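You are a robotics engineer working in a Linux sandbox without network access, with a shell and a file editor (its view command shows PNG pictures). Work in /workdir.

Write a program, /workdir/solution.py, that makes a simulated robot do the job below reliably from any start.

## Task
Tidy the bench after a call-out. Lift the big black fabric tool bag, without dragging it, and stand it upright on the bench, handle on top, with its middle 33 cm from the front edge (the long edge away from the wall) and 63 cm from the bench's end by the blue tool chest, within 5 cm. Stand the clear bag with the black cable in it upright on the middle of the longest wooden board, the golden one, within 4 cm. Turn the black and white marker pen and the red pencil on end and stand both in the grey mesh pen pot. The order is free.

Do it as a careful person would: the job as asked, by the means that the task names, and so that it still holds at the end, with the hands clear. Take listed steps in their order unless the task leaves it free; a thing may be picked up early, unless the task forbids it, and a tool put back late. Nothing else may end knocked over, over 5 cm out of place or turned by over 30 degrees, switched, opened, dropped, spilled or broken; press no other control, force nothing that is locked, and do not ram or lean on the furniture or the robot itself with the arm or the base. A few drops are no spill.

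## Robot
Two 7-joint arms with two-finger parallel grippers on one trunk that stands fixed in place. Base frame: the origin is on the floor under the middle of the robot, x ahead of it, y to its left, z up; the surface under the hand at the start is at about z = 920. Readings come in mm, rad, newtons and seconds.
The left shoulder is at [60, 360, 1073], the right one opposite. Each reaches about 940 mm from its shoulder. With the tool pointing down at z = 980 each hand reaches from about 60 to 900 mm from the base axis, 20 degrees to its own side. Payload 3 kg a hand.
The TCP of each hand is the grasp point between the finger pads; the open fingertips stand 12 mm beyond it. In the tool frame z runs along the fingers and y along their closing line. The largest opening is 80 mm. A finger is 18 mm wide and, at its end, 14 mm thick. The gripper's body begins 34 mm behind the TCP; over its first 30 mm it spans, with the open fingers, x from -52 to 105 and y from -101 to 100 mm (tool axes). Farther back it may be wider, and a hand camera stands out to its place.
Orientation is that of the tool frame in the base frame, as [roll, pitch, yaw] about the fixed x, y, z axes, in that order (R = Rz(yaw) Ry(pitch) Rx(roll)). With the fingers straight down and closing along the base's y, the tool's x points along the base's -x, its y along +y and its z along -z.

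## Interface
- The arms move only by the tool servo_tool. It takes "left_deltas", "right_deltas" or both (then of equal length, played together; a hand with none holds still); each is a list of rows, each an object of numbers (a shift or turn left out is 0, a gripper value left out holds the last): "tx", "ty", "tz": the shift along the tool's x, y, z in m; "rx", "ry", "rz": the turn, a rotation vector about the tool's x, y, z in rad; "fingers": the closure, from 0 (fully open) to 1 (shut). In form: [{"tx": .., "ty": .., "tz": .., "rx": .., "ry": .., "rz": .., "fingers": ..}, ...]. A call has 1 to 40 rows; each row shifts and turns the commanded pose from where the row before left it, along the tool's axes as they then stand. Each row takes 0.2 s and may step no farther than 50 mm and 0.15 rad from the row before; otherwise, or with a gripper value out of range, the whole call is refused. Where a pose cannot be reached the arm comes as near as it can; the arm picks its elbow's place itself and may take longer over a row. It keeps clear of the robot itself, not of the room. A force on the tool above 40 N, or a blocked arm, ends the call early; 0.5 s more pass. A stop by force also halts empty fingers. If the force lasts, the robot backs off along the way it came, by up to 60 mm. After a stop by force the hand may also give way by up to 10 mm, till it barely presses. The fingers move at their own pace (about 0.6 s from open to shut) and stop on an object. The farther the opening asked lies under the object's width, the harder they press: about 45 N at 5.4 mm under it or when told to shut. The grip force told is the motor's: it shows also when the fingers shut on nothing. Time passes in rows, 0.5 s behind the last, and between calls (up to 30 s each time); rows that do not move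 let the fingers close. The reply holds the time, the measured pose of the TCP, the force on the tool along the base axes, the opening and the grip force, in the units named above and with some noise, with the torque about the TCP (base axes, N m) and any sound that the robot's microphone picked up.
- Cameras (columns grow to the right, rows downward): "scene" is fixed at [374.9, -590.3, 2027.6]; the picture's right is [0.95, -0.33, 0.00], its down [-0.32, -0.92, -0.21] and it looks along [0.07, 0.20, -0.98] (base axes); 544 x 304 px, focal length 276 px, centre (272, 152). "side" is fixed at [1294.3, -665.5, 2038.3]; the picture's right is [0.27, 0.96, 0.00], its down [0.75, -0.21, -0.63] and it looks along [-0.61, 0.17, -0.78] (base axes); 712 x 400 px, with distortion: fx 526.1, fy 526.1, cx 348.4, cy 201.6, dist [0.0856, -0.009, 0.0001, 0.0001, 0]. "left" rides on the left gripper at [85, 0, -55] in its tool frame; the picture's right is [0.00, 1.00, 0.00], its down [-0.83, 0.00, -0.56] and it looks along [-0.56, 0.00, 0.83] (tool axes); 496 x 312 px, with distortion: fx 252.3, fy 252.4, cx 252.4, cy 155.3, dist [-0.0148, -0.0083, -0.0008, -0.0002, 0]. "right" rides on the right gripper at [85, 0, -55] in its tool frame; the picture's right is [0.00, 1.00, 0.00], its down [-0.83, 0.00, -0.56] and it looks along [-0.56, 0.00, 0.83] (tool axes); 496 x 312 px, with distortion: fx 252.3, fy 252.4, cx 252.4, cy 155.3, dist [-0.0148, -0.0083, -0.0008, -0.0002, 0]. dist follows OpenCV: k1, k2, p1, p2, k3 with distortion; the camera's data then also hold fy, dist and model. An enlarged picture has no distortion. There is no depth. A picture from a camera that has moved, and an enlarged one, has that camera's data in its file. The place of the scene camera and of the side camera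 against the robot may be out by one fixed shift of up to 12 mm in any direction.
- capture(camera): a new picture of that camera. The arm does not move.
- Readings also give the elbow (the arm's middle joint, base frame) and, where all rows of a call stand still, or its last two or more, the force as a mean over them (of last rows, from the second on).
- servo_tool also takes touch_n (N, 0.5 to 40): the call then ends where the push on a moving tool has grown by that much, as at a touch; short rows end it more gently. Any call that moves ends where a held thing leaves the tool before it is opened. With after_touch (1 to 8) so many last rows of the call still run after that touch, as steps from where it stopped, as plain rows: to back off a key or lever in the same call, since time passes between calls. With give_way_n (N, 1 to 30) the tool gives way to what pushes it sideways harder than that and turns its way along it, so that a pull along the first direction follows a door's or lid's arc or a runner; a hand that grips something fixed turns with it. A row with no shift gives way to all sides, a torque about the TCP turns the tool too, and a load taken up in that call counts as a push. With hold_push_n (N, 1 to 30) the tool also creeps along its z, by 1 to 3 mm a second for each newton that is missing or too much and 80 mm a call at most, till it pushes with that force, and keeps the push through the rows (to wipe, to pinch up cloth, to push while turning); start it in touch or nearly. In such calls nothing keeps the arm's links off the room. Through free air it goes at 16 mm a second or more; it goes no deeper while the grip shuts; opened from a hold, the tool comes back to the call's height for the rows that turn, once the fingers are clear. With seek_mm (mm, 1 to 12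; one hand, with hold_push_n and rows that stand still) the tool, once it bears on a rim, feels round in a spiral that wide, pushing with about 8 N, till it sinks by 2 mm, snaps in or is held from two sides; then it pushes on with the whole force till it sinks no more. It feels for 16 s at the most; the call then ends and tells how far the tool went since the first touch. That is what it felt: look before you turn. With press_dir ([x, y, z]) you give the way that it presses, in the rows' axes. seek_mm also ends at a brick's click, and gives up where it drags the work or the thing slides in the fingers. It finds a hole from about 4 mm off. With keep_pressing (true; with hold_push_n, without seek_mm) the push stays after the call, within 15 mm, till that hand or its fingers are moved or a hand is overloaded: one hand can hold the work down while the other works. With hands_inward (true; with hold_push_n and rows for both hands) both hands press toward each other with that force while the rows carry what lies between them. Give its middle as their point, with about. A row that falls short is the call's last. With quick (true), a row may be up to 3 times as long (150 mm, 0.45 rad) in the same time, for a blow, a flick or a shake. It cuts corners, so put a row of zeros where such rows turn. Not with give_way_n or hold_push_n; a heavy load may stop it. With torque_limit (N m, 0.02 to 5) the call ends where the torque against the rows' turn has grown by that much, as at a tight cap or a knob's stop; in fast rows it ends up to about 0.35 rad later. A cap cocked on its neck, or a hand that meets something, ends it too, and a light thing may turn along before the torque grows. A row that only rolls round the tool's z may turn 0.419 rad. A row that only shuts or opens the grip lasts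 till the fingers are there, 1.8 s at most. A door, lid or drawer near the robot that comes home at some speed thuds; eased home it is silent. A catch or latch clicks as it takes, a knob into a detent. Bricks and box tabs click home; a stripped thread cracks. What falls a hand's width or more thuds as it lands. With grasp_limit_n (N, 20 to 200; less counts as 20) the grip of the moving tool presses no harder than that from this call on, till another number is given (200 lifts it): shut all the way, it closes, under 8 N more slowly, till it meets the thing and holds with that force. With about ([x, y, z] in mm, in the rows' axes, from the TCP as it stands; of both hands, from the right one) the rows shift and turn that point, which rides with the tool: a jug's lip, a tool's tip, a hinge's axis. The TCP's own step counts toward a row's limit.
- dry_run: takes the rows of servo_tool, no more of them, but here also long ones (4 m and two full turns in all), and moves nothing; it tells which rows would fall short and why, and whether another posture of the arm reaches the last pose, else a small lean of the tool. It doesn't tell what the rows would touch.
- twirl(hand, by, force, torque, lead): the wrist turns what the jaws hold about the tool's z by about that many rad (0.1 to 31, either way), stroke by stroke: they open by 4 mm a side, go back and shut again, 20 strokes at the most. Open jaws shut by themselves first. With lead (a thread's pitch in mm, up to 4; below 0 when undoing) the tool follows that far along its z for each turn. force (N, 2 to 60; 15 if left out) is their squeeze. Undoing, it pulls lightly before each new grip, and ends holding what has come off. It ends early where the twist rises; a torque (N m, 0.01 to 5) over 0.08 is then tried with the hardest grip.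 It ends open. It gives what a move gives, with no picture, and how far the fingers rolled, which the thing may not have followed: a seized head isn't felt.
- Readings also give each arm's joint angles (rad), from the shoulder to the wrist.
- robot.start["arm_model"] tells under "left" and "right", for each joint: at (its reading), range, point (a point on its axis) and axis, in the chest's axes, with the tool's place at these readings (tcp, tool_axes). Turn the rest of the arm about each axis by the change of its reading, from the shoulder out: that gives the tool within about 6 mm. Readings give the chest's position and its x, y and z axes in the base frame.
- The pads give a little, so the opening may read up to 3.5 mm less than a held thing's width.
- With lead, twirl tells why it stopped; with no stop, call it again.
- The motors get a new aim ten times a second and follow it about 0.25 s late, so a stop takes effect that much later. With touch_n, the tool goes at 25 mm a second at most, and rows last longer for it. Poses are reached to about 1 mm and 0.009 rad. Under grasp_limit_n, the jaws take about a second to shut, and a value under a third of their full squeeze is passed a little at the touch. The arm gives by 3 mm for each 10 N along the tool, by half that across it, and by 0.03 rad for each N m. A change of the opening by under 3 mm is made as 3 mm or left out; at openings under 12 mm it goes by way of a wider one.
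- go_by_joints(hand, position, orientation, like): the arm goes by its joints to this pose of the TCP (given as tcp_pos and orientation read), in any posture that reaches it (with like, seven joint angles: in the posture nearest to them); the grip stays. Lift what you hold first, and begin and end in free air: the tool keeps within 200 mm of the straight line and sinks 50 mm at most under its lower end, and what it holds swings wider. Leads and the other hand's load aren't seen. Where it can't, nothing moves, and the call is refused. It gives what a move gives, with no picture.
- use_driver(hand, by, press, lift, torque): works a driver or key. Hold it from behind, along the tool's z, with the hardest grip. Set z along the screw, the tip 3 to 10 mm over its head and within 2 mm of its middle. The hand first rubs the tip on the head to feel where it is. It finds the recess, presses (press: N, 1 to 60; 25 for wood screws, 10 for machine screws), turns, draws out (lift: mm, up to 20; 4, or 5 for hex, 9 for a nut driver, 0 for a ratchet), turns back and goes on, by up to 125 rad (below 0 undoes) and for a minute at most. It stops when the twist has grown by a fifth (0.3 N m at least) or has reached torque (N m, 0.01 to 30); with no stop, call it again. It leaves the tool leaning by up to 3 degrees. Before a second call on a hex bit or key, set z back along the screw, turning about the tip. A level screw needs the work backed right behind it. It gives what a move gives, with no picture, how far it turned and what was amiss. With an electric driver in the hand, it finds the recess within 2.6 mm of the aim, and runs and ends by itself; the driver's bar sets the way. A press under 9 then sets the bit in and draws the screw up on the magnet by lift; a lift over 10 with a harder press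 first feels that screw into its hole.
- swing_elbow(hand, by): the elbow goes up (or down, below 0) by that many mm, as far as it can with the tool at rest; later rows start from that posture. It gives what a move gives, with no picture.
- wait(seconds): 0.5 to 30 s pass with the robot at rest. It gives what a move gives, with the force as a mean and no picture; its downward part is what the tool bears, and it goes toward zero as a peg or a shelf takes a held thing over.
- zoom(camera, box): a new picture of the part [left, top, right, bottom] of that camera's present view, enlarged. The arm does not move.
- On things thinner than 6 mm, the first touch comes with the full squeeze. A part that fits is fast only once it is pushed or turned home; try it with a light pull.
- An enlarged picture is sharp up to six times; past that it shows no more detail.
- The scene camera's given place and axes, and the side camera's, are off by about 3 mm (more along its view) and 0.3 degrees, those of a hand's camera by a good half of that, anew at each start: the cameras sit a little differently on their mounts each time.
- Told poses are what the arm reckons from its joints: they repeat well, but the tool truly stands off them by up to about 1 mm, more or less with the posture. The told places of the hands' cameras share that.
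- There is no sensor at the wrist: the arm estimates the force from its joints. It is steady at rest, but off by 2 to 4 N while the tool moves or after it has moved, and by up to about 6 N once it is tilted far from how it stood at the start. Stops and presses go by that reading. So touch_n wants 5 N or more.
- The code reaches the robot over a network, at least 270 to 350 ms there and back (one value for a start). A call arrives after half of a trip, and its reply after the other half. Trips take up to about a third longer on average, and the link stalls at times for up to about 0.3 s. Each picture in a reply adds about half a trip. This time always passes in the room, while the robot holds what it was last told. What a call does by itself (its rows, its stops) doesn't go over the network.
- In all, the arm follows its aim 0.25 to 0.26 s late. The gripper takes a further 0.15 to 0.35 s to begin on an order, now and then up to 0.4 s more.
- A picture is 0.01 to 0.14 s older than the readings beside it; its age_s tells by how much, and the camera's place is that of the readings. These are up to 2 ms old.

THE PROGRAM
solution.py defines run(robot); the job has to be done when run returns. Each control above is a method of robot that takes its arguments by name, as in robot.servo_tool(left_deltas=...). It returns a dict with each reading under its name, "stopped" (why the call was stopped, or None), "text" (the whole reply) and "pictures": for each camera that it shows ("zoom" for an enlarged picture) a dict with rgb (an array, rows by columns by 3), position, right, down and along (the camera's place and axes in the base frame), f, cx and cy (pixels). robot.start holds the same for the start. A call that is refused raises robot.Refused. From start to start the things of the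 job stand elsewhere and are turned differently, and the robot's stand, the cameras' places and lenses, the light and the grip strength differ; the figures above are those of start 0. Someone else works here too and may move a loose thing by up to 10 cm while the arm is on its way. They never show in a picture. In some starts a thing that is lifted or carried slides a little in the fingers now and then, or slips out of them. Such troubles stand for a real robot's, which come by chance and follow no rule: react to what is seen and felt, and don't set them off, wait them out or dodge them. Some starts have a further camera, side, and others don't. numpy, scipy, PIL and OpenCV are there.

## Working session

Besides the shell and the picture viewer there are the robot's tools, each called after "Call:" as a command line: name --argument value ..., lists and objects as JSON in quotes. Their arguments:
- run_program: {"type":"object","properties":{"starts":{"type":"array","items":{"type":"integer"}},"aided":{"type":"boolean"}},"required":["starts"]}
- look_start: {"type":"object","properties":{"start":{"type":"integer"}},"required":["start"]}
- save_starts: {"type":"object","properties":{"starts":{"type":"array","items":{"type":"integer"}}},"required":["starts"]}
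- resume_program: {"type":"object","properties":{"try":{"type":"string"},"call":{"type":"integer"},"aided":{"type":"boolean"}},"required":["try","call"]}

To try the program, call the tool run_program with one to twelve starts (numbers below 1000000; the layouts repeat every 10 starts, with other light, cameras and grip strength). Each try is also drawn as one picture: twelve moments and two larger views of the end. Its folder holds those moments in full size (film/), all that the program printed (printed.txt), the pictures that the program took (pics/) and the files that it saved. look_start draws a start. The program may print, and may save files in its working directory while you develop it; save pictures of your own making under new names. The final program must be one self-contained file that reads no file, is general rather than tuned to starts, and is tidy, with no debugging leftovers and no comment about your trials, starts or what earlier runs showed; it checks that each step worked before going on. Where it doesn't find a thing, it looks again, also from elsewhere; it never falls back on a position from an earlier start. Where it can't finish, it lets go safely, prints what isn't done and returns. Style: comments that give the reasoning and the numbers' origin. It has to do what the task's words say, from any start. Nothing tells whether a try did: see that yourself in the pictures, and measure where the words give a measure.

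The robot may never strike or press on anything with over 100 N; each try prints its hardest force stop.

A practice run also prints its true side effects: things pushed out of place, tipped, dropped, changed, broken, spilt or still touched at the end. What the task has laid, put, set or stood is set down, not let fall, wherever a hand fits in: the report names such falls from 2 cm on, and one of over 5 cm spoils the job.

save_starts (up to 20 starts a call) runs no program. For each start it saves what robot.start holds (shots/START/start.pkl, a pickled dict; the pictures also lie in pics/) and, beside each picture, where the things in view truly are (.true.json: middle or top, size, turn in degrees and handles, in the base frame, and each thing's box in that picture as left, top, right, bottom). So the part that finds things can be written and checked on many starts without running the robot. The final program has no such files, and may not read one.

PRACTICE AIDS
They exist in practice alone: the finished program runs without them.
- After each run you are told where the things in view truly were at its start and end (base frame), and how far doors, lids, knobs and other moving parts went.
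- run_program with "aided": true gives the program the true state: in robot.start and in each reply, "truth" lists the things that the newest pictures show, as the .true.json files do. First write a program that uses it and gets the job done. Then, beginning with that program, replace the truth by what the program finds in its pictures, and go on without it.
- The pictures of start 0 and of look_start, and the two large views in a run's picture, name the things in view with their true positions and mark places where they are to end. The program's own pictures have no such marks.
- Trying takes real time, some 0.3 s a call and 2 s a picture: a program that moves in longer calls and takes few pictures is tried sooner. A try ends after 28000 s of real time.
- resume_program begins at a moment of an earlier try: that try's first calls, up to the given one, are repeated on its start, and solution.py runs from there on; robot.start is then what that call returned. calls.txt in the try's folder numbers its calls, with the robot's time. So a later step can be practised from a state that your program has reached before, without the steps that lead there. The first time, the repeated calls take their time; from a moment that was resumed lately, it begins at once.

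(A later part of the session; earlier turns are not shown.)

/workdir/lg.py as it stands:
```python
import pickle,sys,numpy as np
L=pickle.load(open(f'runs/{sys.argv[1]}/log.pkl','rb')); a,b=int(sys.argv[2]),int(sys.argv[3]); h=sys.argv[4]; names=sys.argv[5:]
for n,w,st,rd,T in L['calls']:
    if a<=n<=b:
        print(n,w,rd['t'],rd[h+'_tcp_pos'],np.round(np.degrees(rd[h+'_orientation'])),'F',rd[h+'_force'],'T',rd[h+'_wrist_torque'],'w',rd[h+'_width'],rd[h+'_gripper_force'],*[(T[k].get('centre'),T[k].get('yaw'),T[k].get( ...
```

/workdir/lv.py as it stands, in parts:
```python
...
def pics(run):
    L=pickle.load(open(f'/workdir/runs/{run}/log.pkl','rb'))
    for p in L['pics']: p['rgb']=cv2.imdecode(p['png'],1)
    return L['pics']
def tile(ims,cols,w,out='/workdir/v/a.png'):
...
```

```bash
cd /workdir && python lg.py 011_start11 9 18 left bag | cut -c1-230; python lg.py 011_start11 37 46 left bag | cut -c1-230
```

```text
9 servo_tool 24.1 [518.2, 346.0, 1219.0] [180.   0. -92.] F [-1.7, 0.8, -23.7] T [-0.22, -0.18, 0.03] w 10.8 39.9 ([499.0, 347.0, 1092.0], -92.0, 19, [934.0, 1250.0]) 
10 wait 25.5 [518.3, 346.0, 1218.9] [180.   0. -92.] F [-1.6, 0.8, -24.0] T [-0.21, -0.2, 0.05] w 10.8 39.8 ([500.0, 347.0, 1092.0], -92.0, 19, [934.0, 1249.0]) 
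11 servo_tool 31.6 [518.3, 346.6, 1195.7] [180.   0. -92.] F [-0.1, 1.2, -20.5] T [0.0, -0.14, 0.09] w 10.8 40.4 ([500.0, 347.0, 1068.0], -92.0, 19, [911.0, 1226.0]) STOP
12 servo_tool 33.1 [525.4, 345.8, 1193.9] [180.   0. -92.] F [-0.2, -1.1, -16.9] T [0.09, -0.17, 0.04] w 10.5 40.0 ([503.0, 347.0, 1067.0], -92.0, 18, [911.0, 1223.0]) 
13 servo_tool 34.5 [533.2, 345.4, 1191.8] [180.   0. -92.] F [-0.5, -0.5, -12.1] T [-0.03, -0.08, 0.03] w 10.5 40.0 ([508.0, 346.0, 1065.0], -92.0, 16, [912.0, 1218.0]) 
14 servo_tool 35.8 [540.8, 345.3, 1189.5] [180.   0. -92.] F [1.6, -0.4, -9.9] T [-0.19, 0.13, 0.0] w 10.5 39.9 ([512.0, 346.0, 1064.0], -92.0, 14, [913.0, 1214.0]) 
15 servo_tool 37.2 [547.8, 344.7, 1187.3] [180.   0. -92.] F [-0.3, 0.0, -9.4] T [-0.1, -0.06, 0.18] w 10.5 40.3 ([516.0, 346.0, 1062.0], -92.0, 13, [914.0, 1210.0]) 
16 servo_tool 38.4 [555.3, 344.4, 1184.5] [180.   0. -92.] F [1.3, 0.1, -8.8] T [-0.2, 0.01, 0.02] w 10.5 39.8 ([520.0, 346.0, 1060.0], -92.0, 11, [915.0, 1206.0]) 
17 servo_tool 39.8 [563.3, 343.8, 1181.4] [180.   0. -92.] F [0.6, 1.6, -9.1] T [-0.06, -0.27, 0.06] w 10.5 39.7 ([525.0, 346.0, 1058.0], -92.0, 10, [915.0, 1200.0]) 
18 servo_tool 41.1 [570.6, 343.6, 1178.4] [180.   0. -93.] F [0.5, -0.5, -8.4] T [0.14, 0.08, 0.13] w 10.5 39.8 ([529.0, 345.0, 1056.0], -92.0, 8, [916.0, 1195.0]) 
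37 servo_tool 73.7 [583.8, 343.0, 1220.6] [-162.   -0.  -92.] F [-0.9, 1.6, -24.6] T [-0.01, -0.25, -0.12] w 10.8 39.7 ([568.0, 344.0, 1094.0], -92.0, 20, [934.0, 1254.0]) 
38 wait 75.1 [583.7, 343.0, 1220.7] [-162.   -0.  -92.] F [-1.1, 1.6, -24.3] T [-0.03, -0.18, -0.1] w 10.8 40.1 ([568.0, 344.0, 1094.0], -92.0, 20, [934.0, 1254.0]) 
39 servo_tool 83.8 [583.8, 343.5, 1186.3] [-162.    0.  -92.] F [-0.3, 0.3, -21.4] T [-0.19, -0.01, 0.0] w 10.8 40.5 ([568.0, 345.0, 1059.0], -92.0, 20, [900.0, 1219.0]) STOP
40 servo_tool 85.2 [590.6, 343.1, 1184.7] [-163.    0.  -92.] F [0.3, 2.2, -15.7] T [-0.15, -0.18, 0.05] w 10.8 40.7 ([571.0, 345.0, 1058.0], -92.0, 18, [901.0, 1216.0]) 
41 servo_tool 86.7 [597.9, 343.9, 1182.9] [-165.    0.  -92.] F [-0.5, 2.9, -11.5] T [-0.21, -0.08, -0.07] w 10.8 39.4 ([574.0, 345.0, 1057.0], -92.0, 17, [903.0, 1212.0]) 
42 servo_tool 87.9 [605.0, 343.7, 1181.3] [-167.    0.  -92.] F [1.2, 1.6, -6.9] T [0.1, -0.15, 0.11] w 10.8 39.5 ([578.0, 345.0, 1056.0], -92.0, 15, [904.0, 1208.0]) 
43 servo_tool 89.3 [613.1, 343.3, 1179.6] [-168.    0.  -92.] F [1.2, 2.4, -6.9] T [-0.02, -0.03, 0.04] w 10.8 39.8 ([582.0, 345.0, 1055.0], -92.0, 13, [906.0, 1204.0]) 
44 servo_tool 90.7 [620.7, 343.1, 1177.7] [-170.    0.  -92.] F [3.2, 1.5, -3.2] T [-0.03, 0.08, -0.13] w 10.8 39.9 ([586.0, 345.0, 1054.0], -92.0, 12, [908.0, 1200.0]) 
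45 servo_tool 92.2 [629.3, 342.9, 1175.0] [-172.    0.  -92.] F [2.1, 1.1, -4.8] T [-0.08, -0.01, -0.02] w 10.8 40.5 ([591.0, 344.0, 1053.0], -92.0, 10, [910.0, 1196.0]) 
46 servo_tool 93.6 [637.4, 342.6, 1172.2] [-174.    0.  -92.] F [1.5, 1.4, -6.5] T [-0.04, 0.06, 0.05] w 10.8 40.3 ([595.0, 344.0, 1051.0], -92.0, 8, [912.0, 1191.0]) 
```

View /workdir/runs/011_start11/film.png

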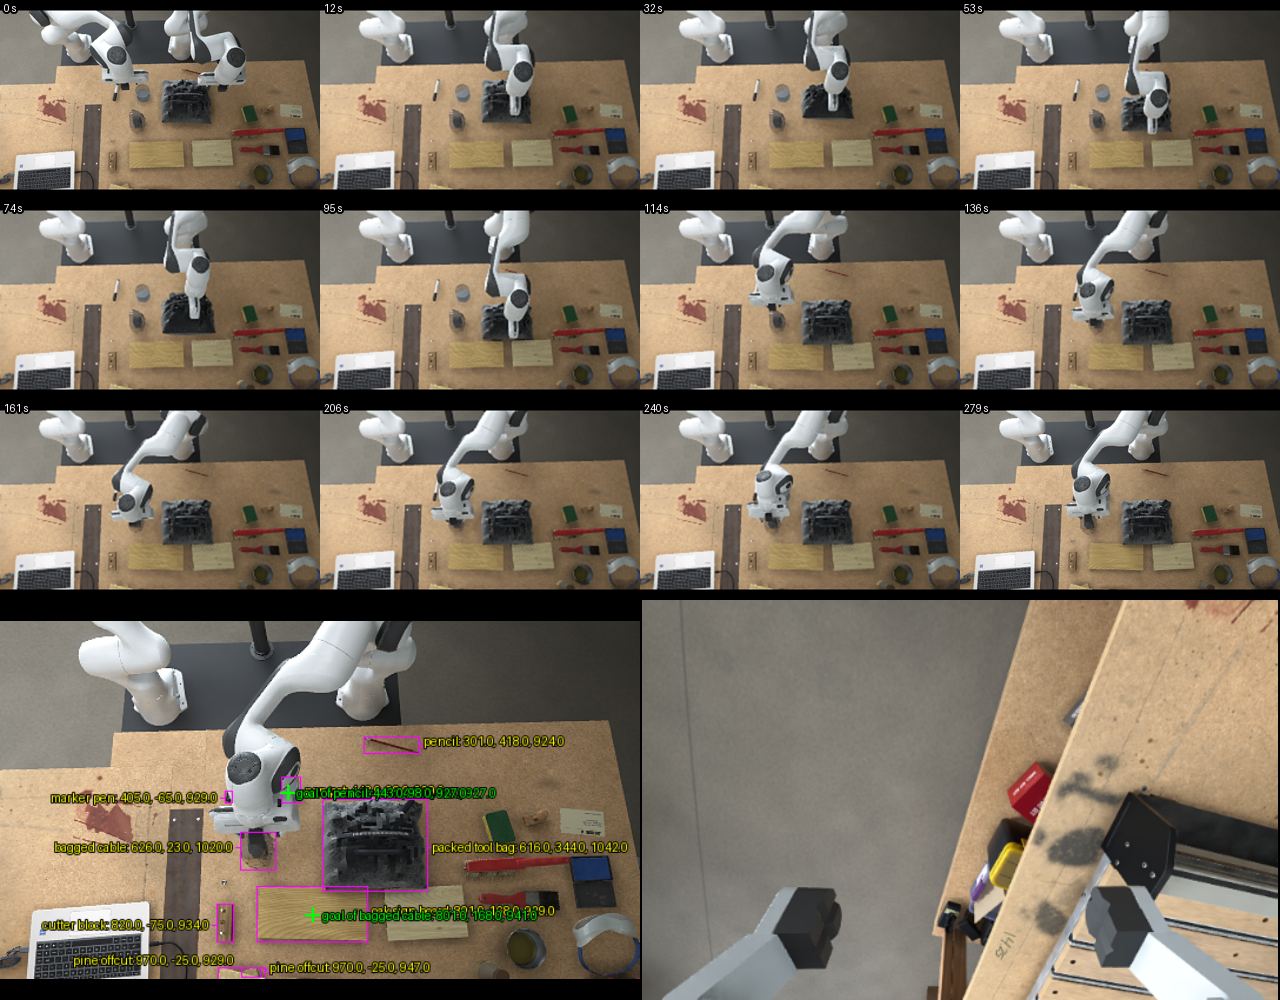

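```bash
cd /workdir
python lv.py 007_start2 4 496 1.0 survey
```

```text
(no output)
```

View /workdir/v/a.png

```text
read_image /workdir/v/a.png failed: ret.returncode=1, ret.stderr=b'convert: the picture is 1984x13104 pixels; each side may be at most 4096\n'
```

```bash
cd /workdir && python - <<'E'
from lv import *
for run in ['006_start1','007_start0','007_start11','007_start2','007_start3','007_start4','007_start5']:
    P=pics(run); print(run,len(P),[(p['call'],p['camera']) for p in P if p['tag'] in('survey',)][:13])
P=pics('007_start3')
tile([(p['rgb'],f"{p['call']} {p['camera']}") for p in P if p['tag']=='survey'][:12],3,600)
E
```

```text
006_start1 103 [(3, 'scene'), (4, 'zoom'), (5, 'zoom'), (6, 'zoom'), (7, 'zoom'), (8, 'side'), (9, 'left'), (11, 'left'), (13, 'left'), (15, 'right'), (17, 'right'), (19, 'right'), (52, 'scene')]
007_start0 191 [(4, 'scene'), (5, 'zoom'), (6, 'zoom'), (7, 'zoom'), (8, 'zoom'), (9, 'side'), (10, 'left'), (12, 'left'), (14, 'left'), (16, 'right'), (18, 'right'), (20, 'right'), (48, 'scene')]
007_start11 161 [(3, 'scene'), (4, 'zoom'), (5, 'zoom'), (6, 'zoom'), (7, 'zoom'), (8, 'side'), (9, 'left'), (11, 'left'), (13, 'left'), (15, 'right'), (17, 'right'), (19, 'right'), (48, 'scene')]
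007_start2 218 [(4, 'scene'), (5, 'zoom'), (6, 'zoom'), (7, 'zoom'), (8, 'zoom'), (9, 'side'), (10, 'left'), (12, 'left'), (14, 'left'), (16, 'right'), (18, 'right'), (20, 'right'), (51, 'scene')]
007_start3 146 [(3, 'scene'), (4, 'zoom'), (5, 'zoom'), (6, 'zoom'), (7, 'zoom'), (8, 'side'), (9, 'left'), (11, 'left'), (13, 'left'), (15, 'right'), (17, 'right'), (19, 'right'), (54, 'scene')]
007_start4 114 [(4, 'scene'), (5, 'zoom'), (6, 'zoom'), (7, 'zoom'), (8, 'zoom'), (9, 'side'), (10, 'left'), (12, 'left'), (14, 'left'), (16, 'right'), (18, 'right'), (20, 'right'), (55, 'scene')]
007_start5 153 [(3, 'scene'), (4, 'zoom'), (5, 'zoom'), (6, 'zoom'), (7, 'zoom'), (8, 'side'), (9, 'left'), (11, 'left'), (13, 'left'), (15, 'right'), (17, 'right'), (19, 'right'), (58, 'scene')]
```

View /workdir/v/a.png

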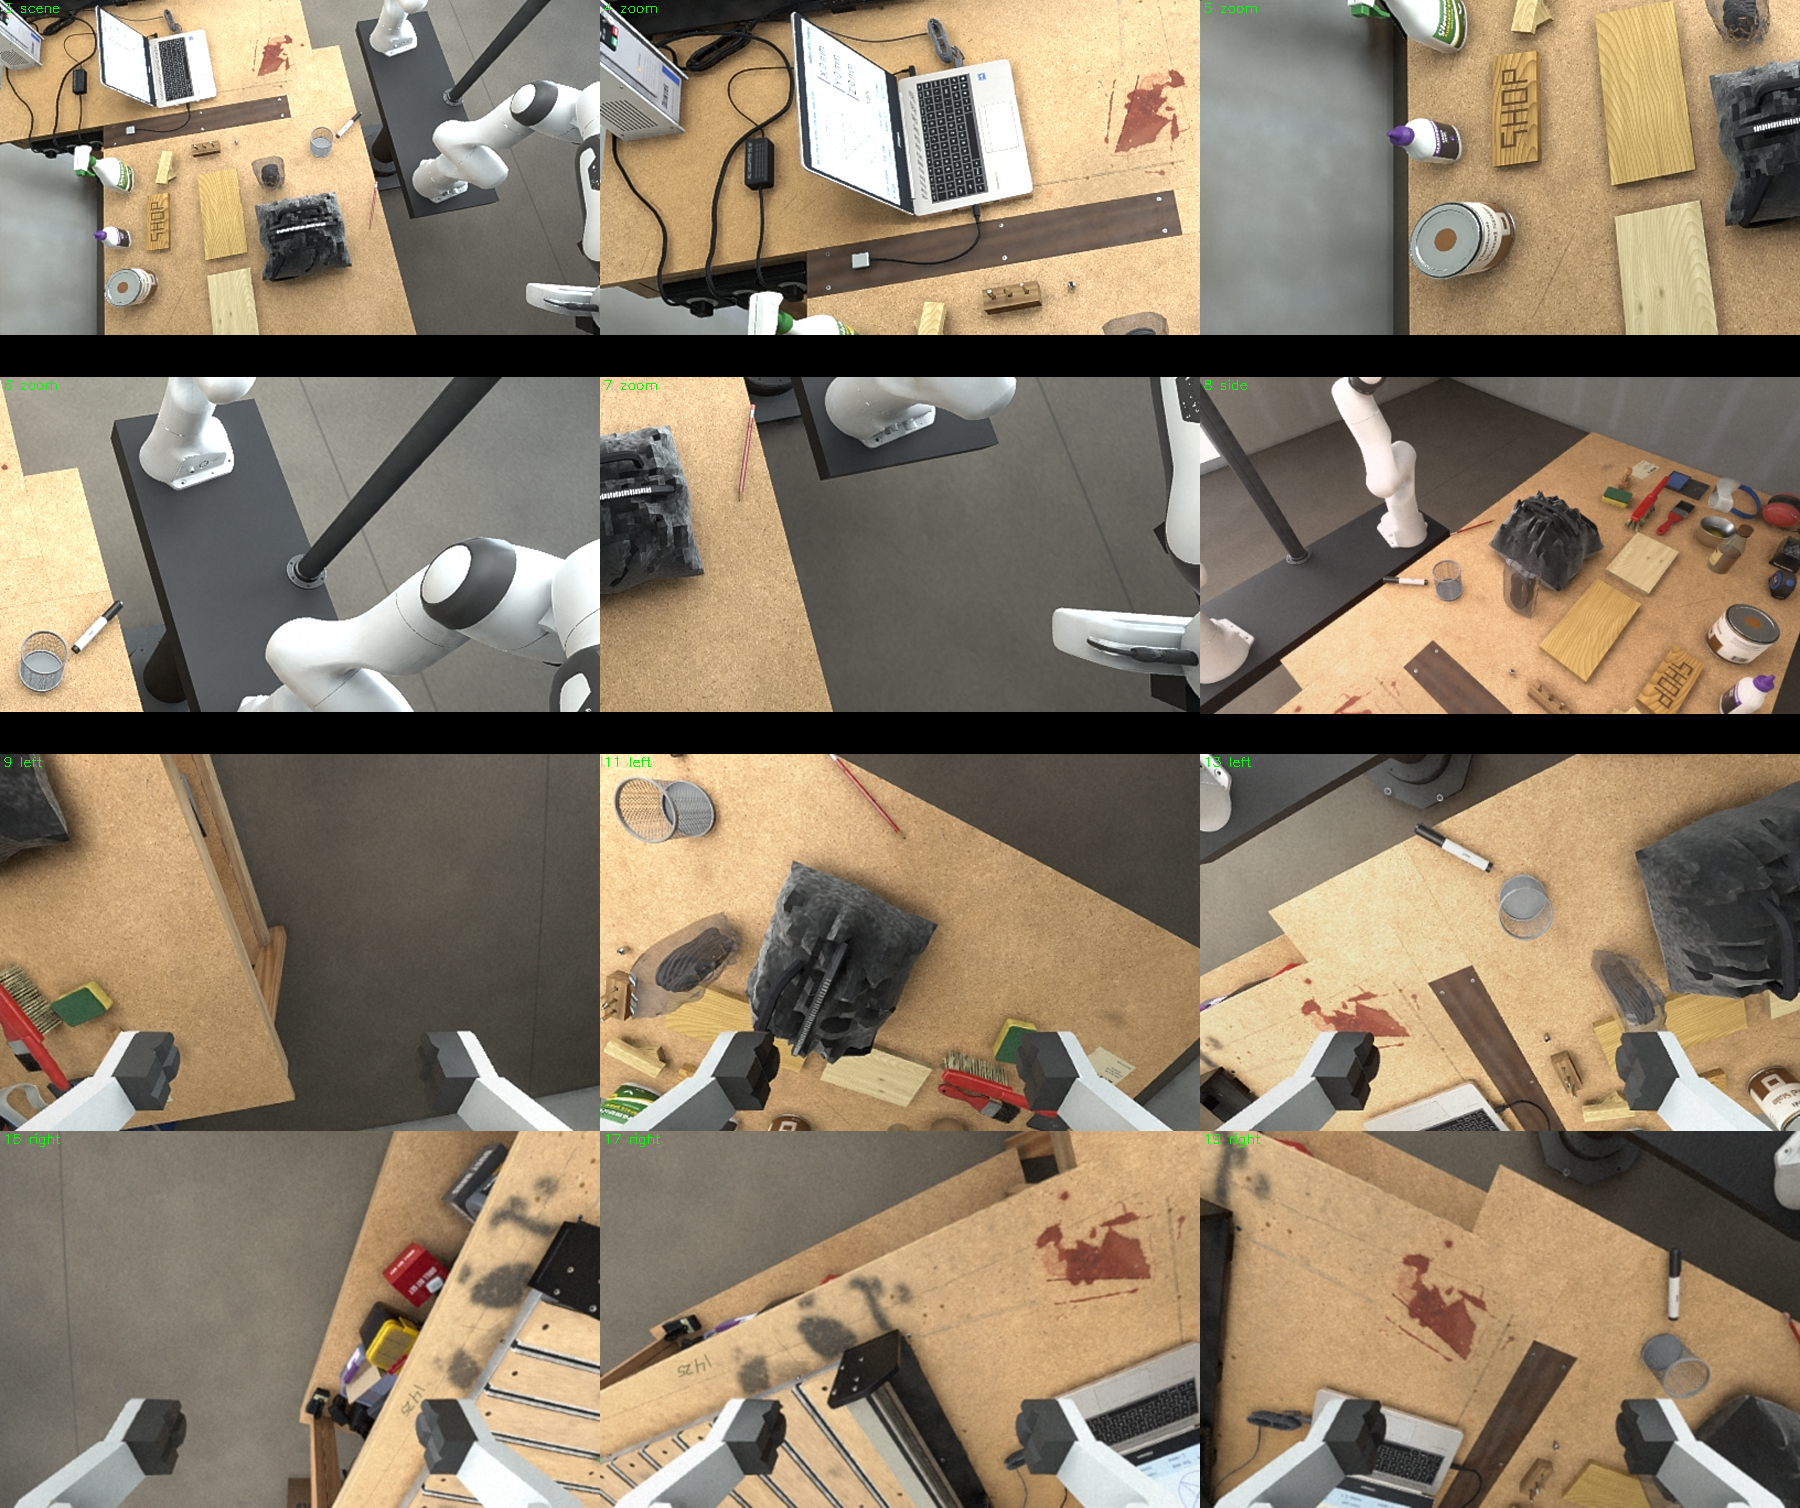

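```bash
cd /workdir && python - <<'E'
from lv import *
ims=[]
for run in ['006_start1','007_start11','007_start2','007_start3','007_start4','007_start5']:
    P=pics(run); Q=[p for p in P if p['tag']=='inspect bag'][:3]+[p for p in P if p['tag']=='glance bag'][:1]
    ims+=[((255*(p['rgb']/255.)**0.75).astype(np.uint8),f"{run} {p['call']} {p['tag']}") for p in Q]
tile(ims,4,496)
E
```

```text
(no output)
```

View /workdir/v/a.png

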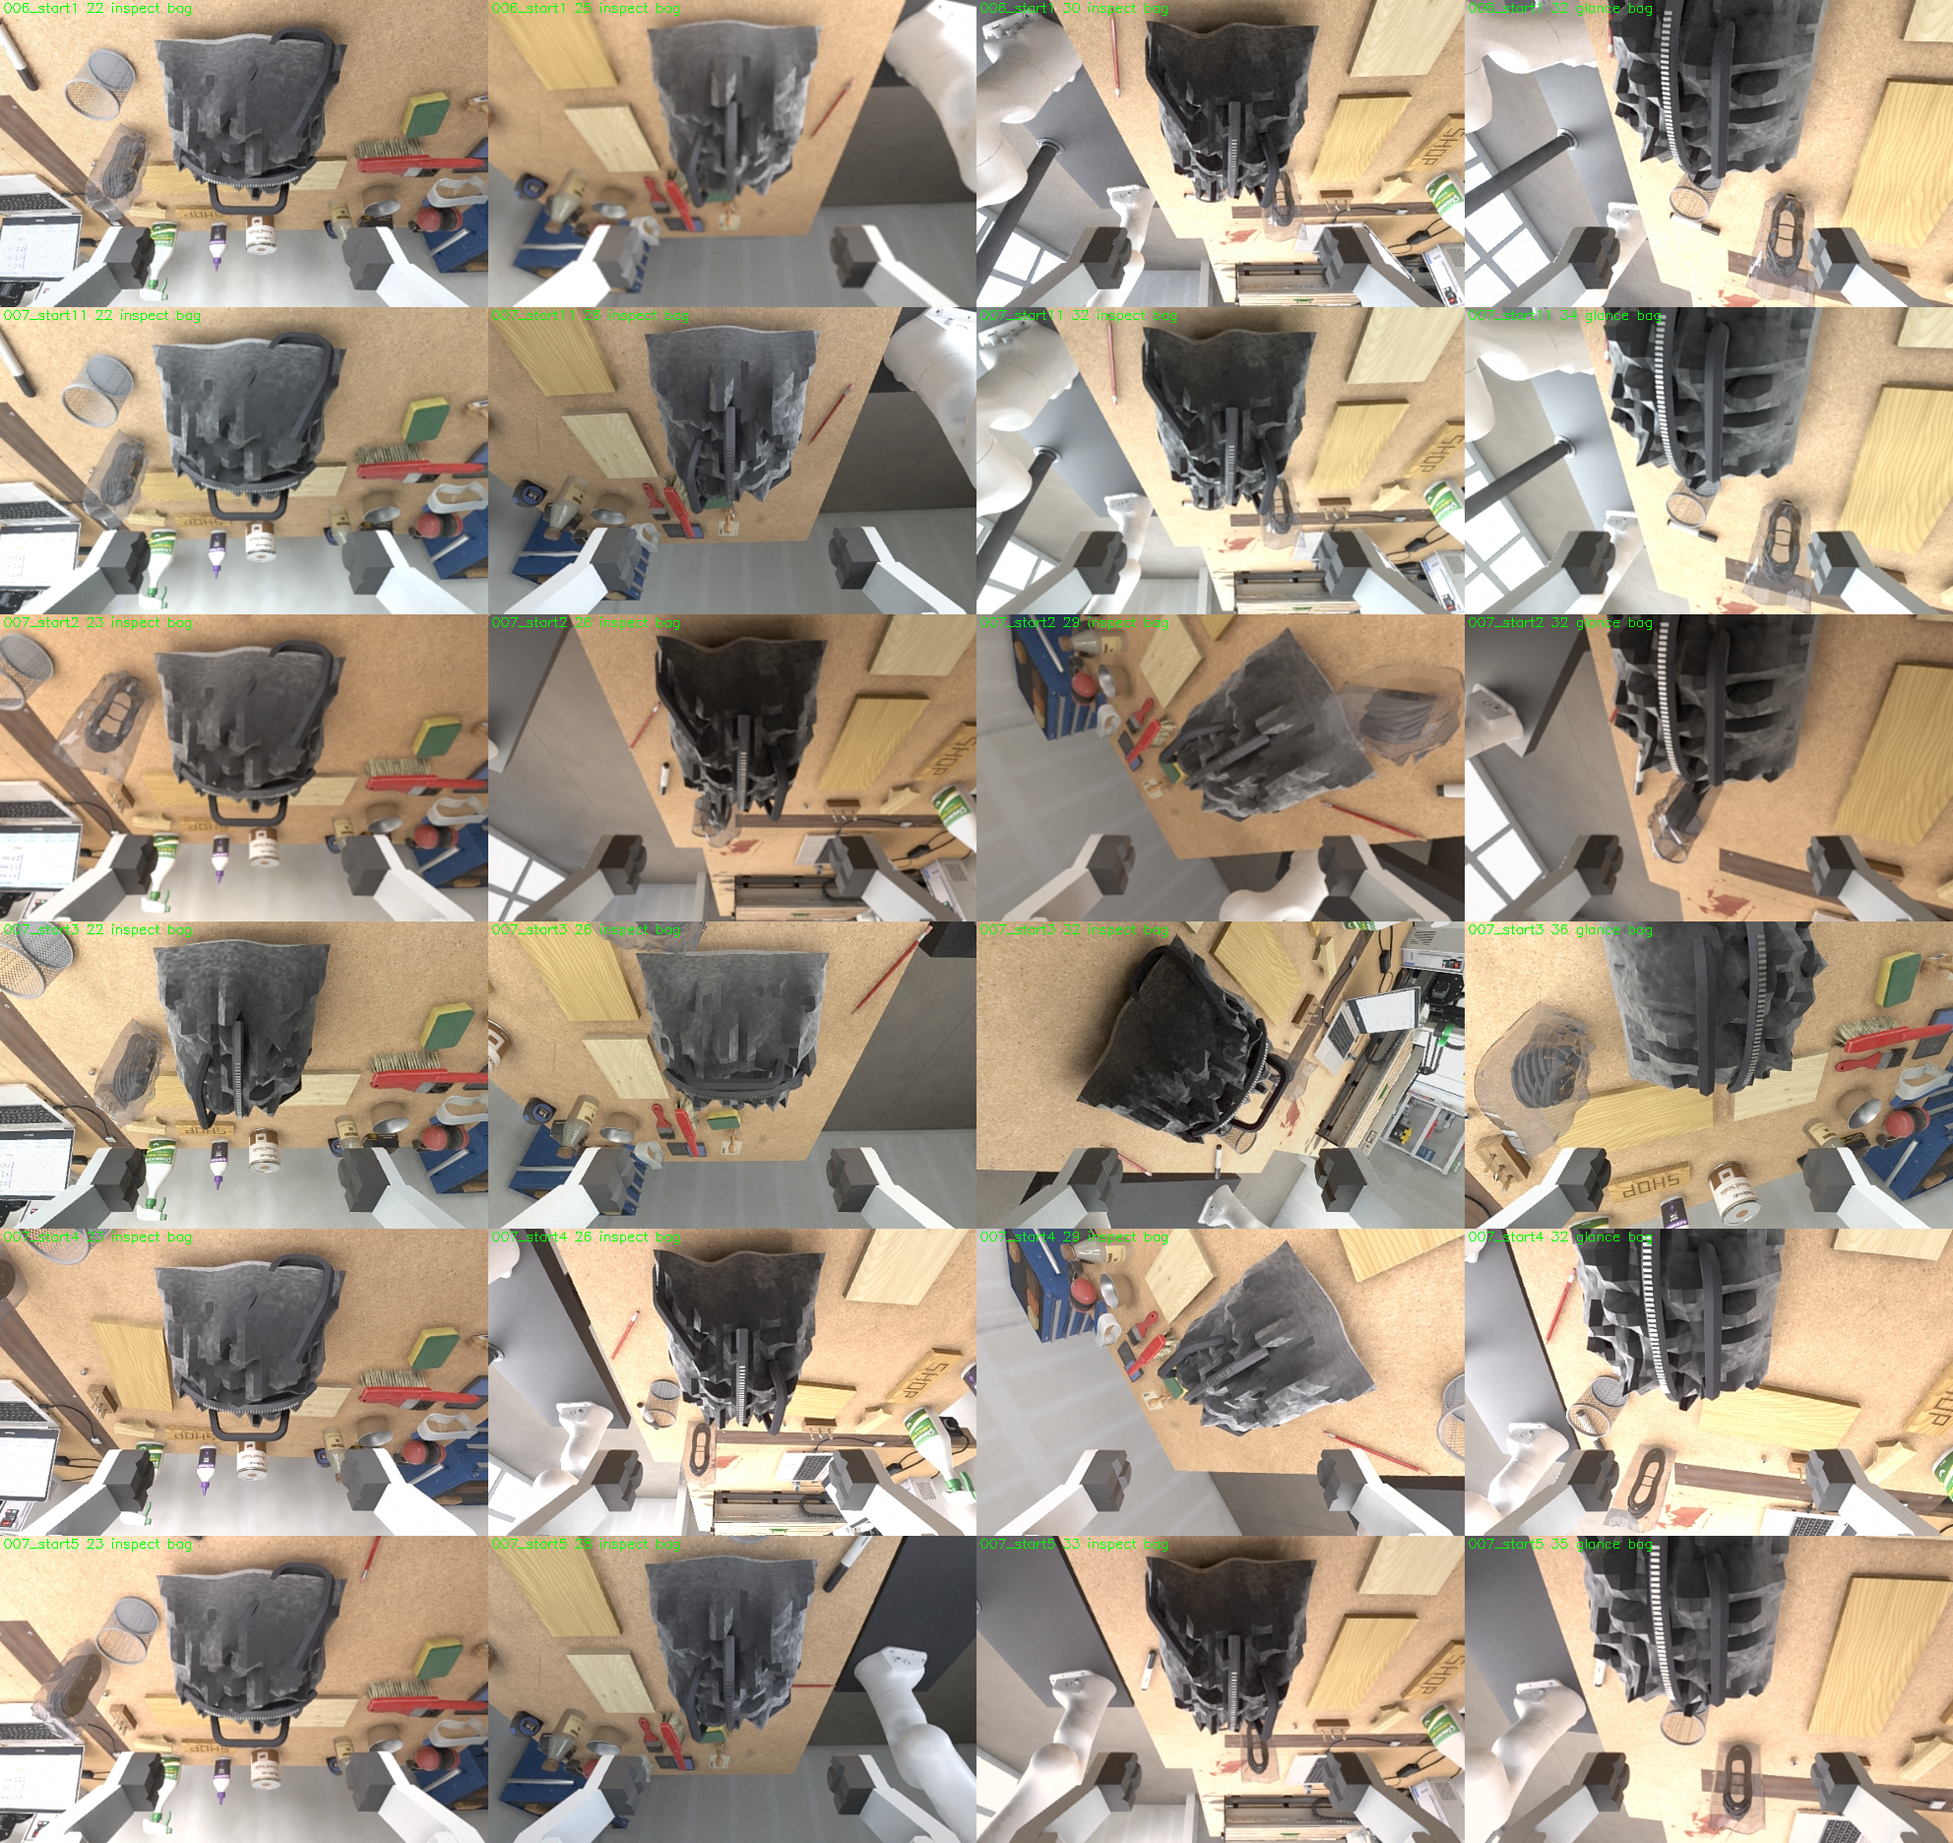

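```bash
cd /workdir && python - <<'E'
from lv import *
ims=[]
for run in ['006_start1','007_start11','007_start2','007_start3','007_start4','007_start5']:
    P=pics(run); Q=[p for p in P if p['tag']=='inspect pouch'][:2]+[p for p in P if p['tag']=='glance pouch'][:1]+[p for p in P if p['tag']=='pouch near'][:1]
    Q+=Q[:1]*(4-len(Q))
    ims+=[(p['rgb'],f"{run} {p['call']} {p['tag']}") for p in Q]
tile(ims,4,496)
E
```

```text
(no output)
```

View /workdir/v/a.png

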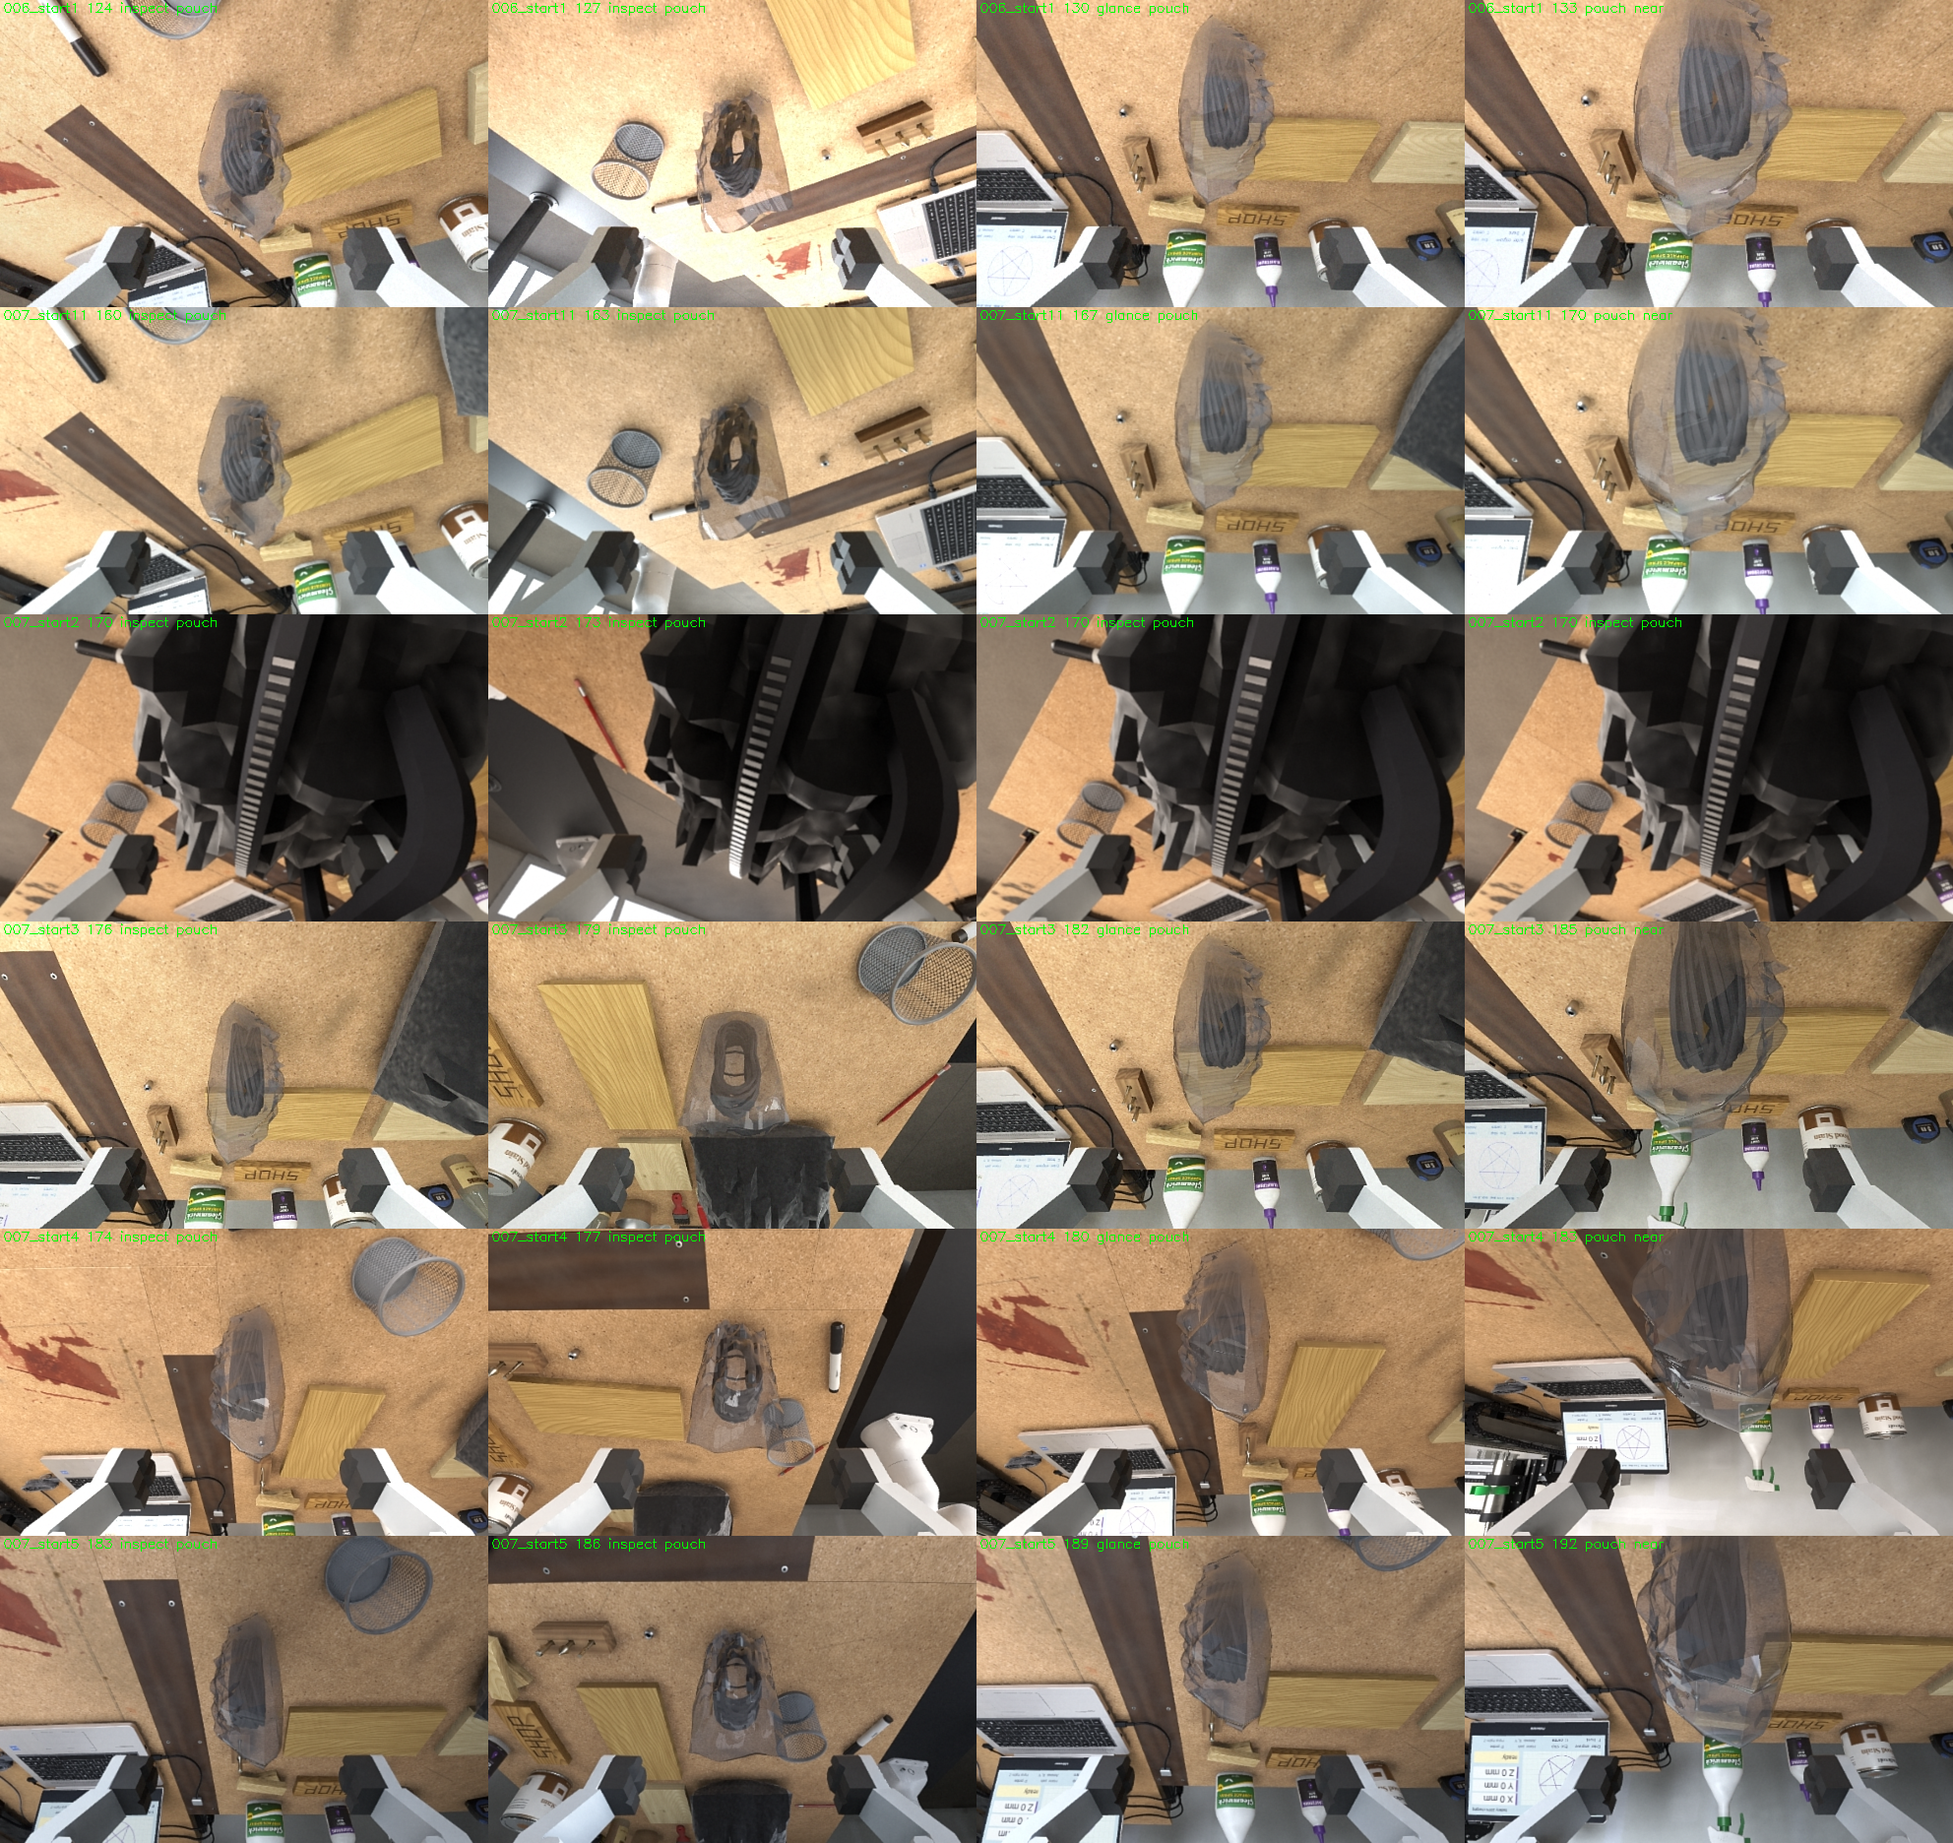

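```bash
cd /workdir && python - <<'E'
from lv import *
ims=[]
for run in ['006_start1','007_start0','007_start11','007_start3','007_start4','007_start5']:
    P=pics(run); Q=[]
    for t in ('glance marker','marker near','glance pot','pencil near'):
        q=[p for p in P if p['tag']==t]; Q.append(q[-1] if q else P[0])
    ims+=[(p['rgb'],f"{run} {p['call']} {p['tag']}") for p in Q]
tile(ims,4,496)
E
```

```text
(no output)
```

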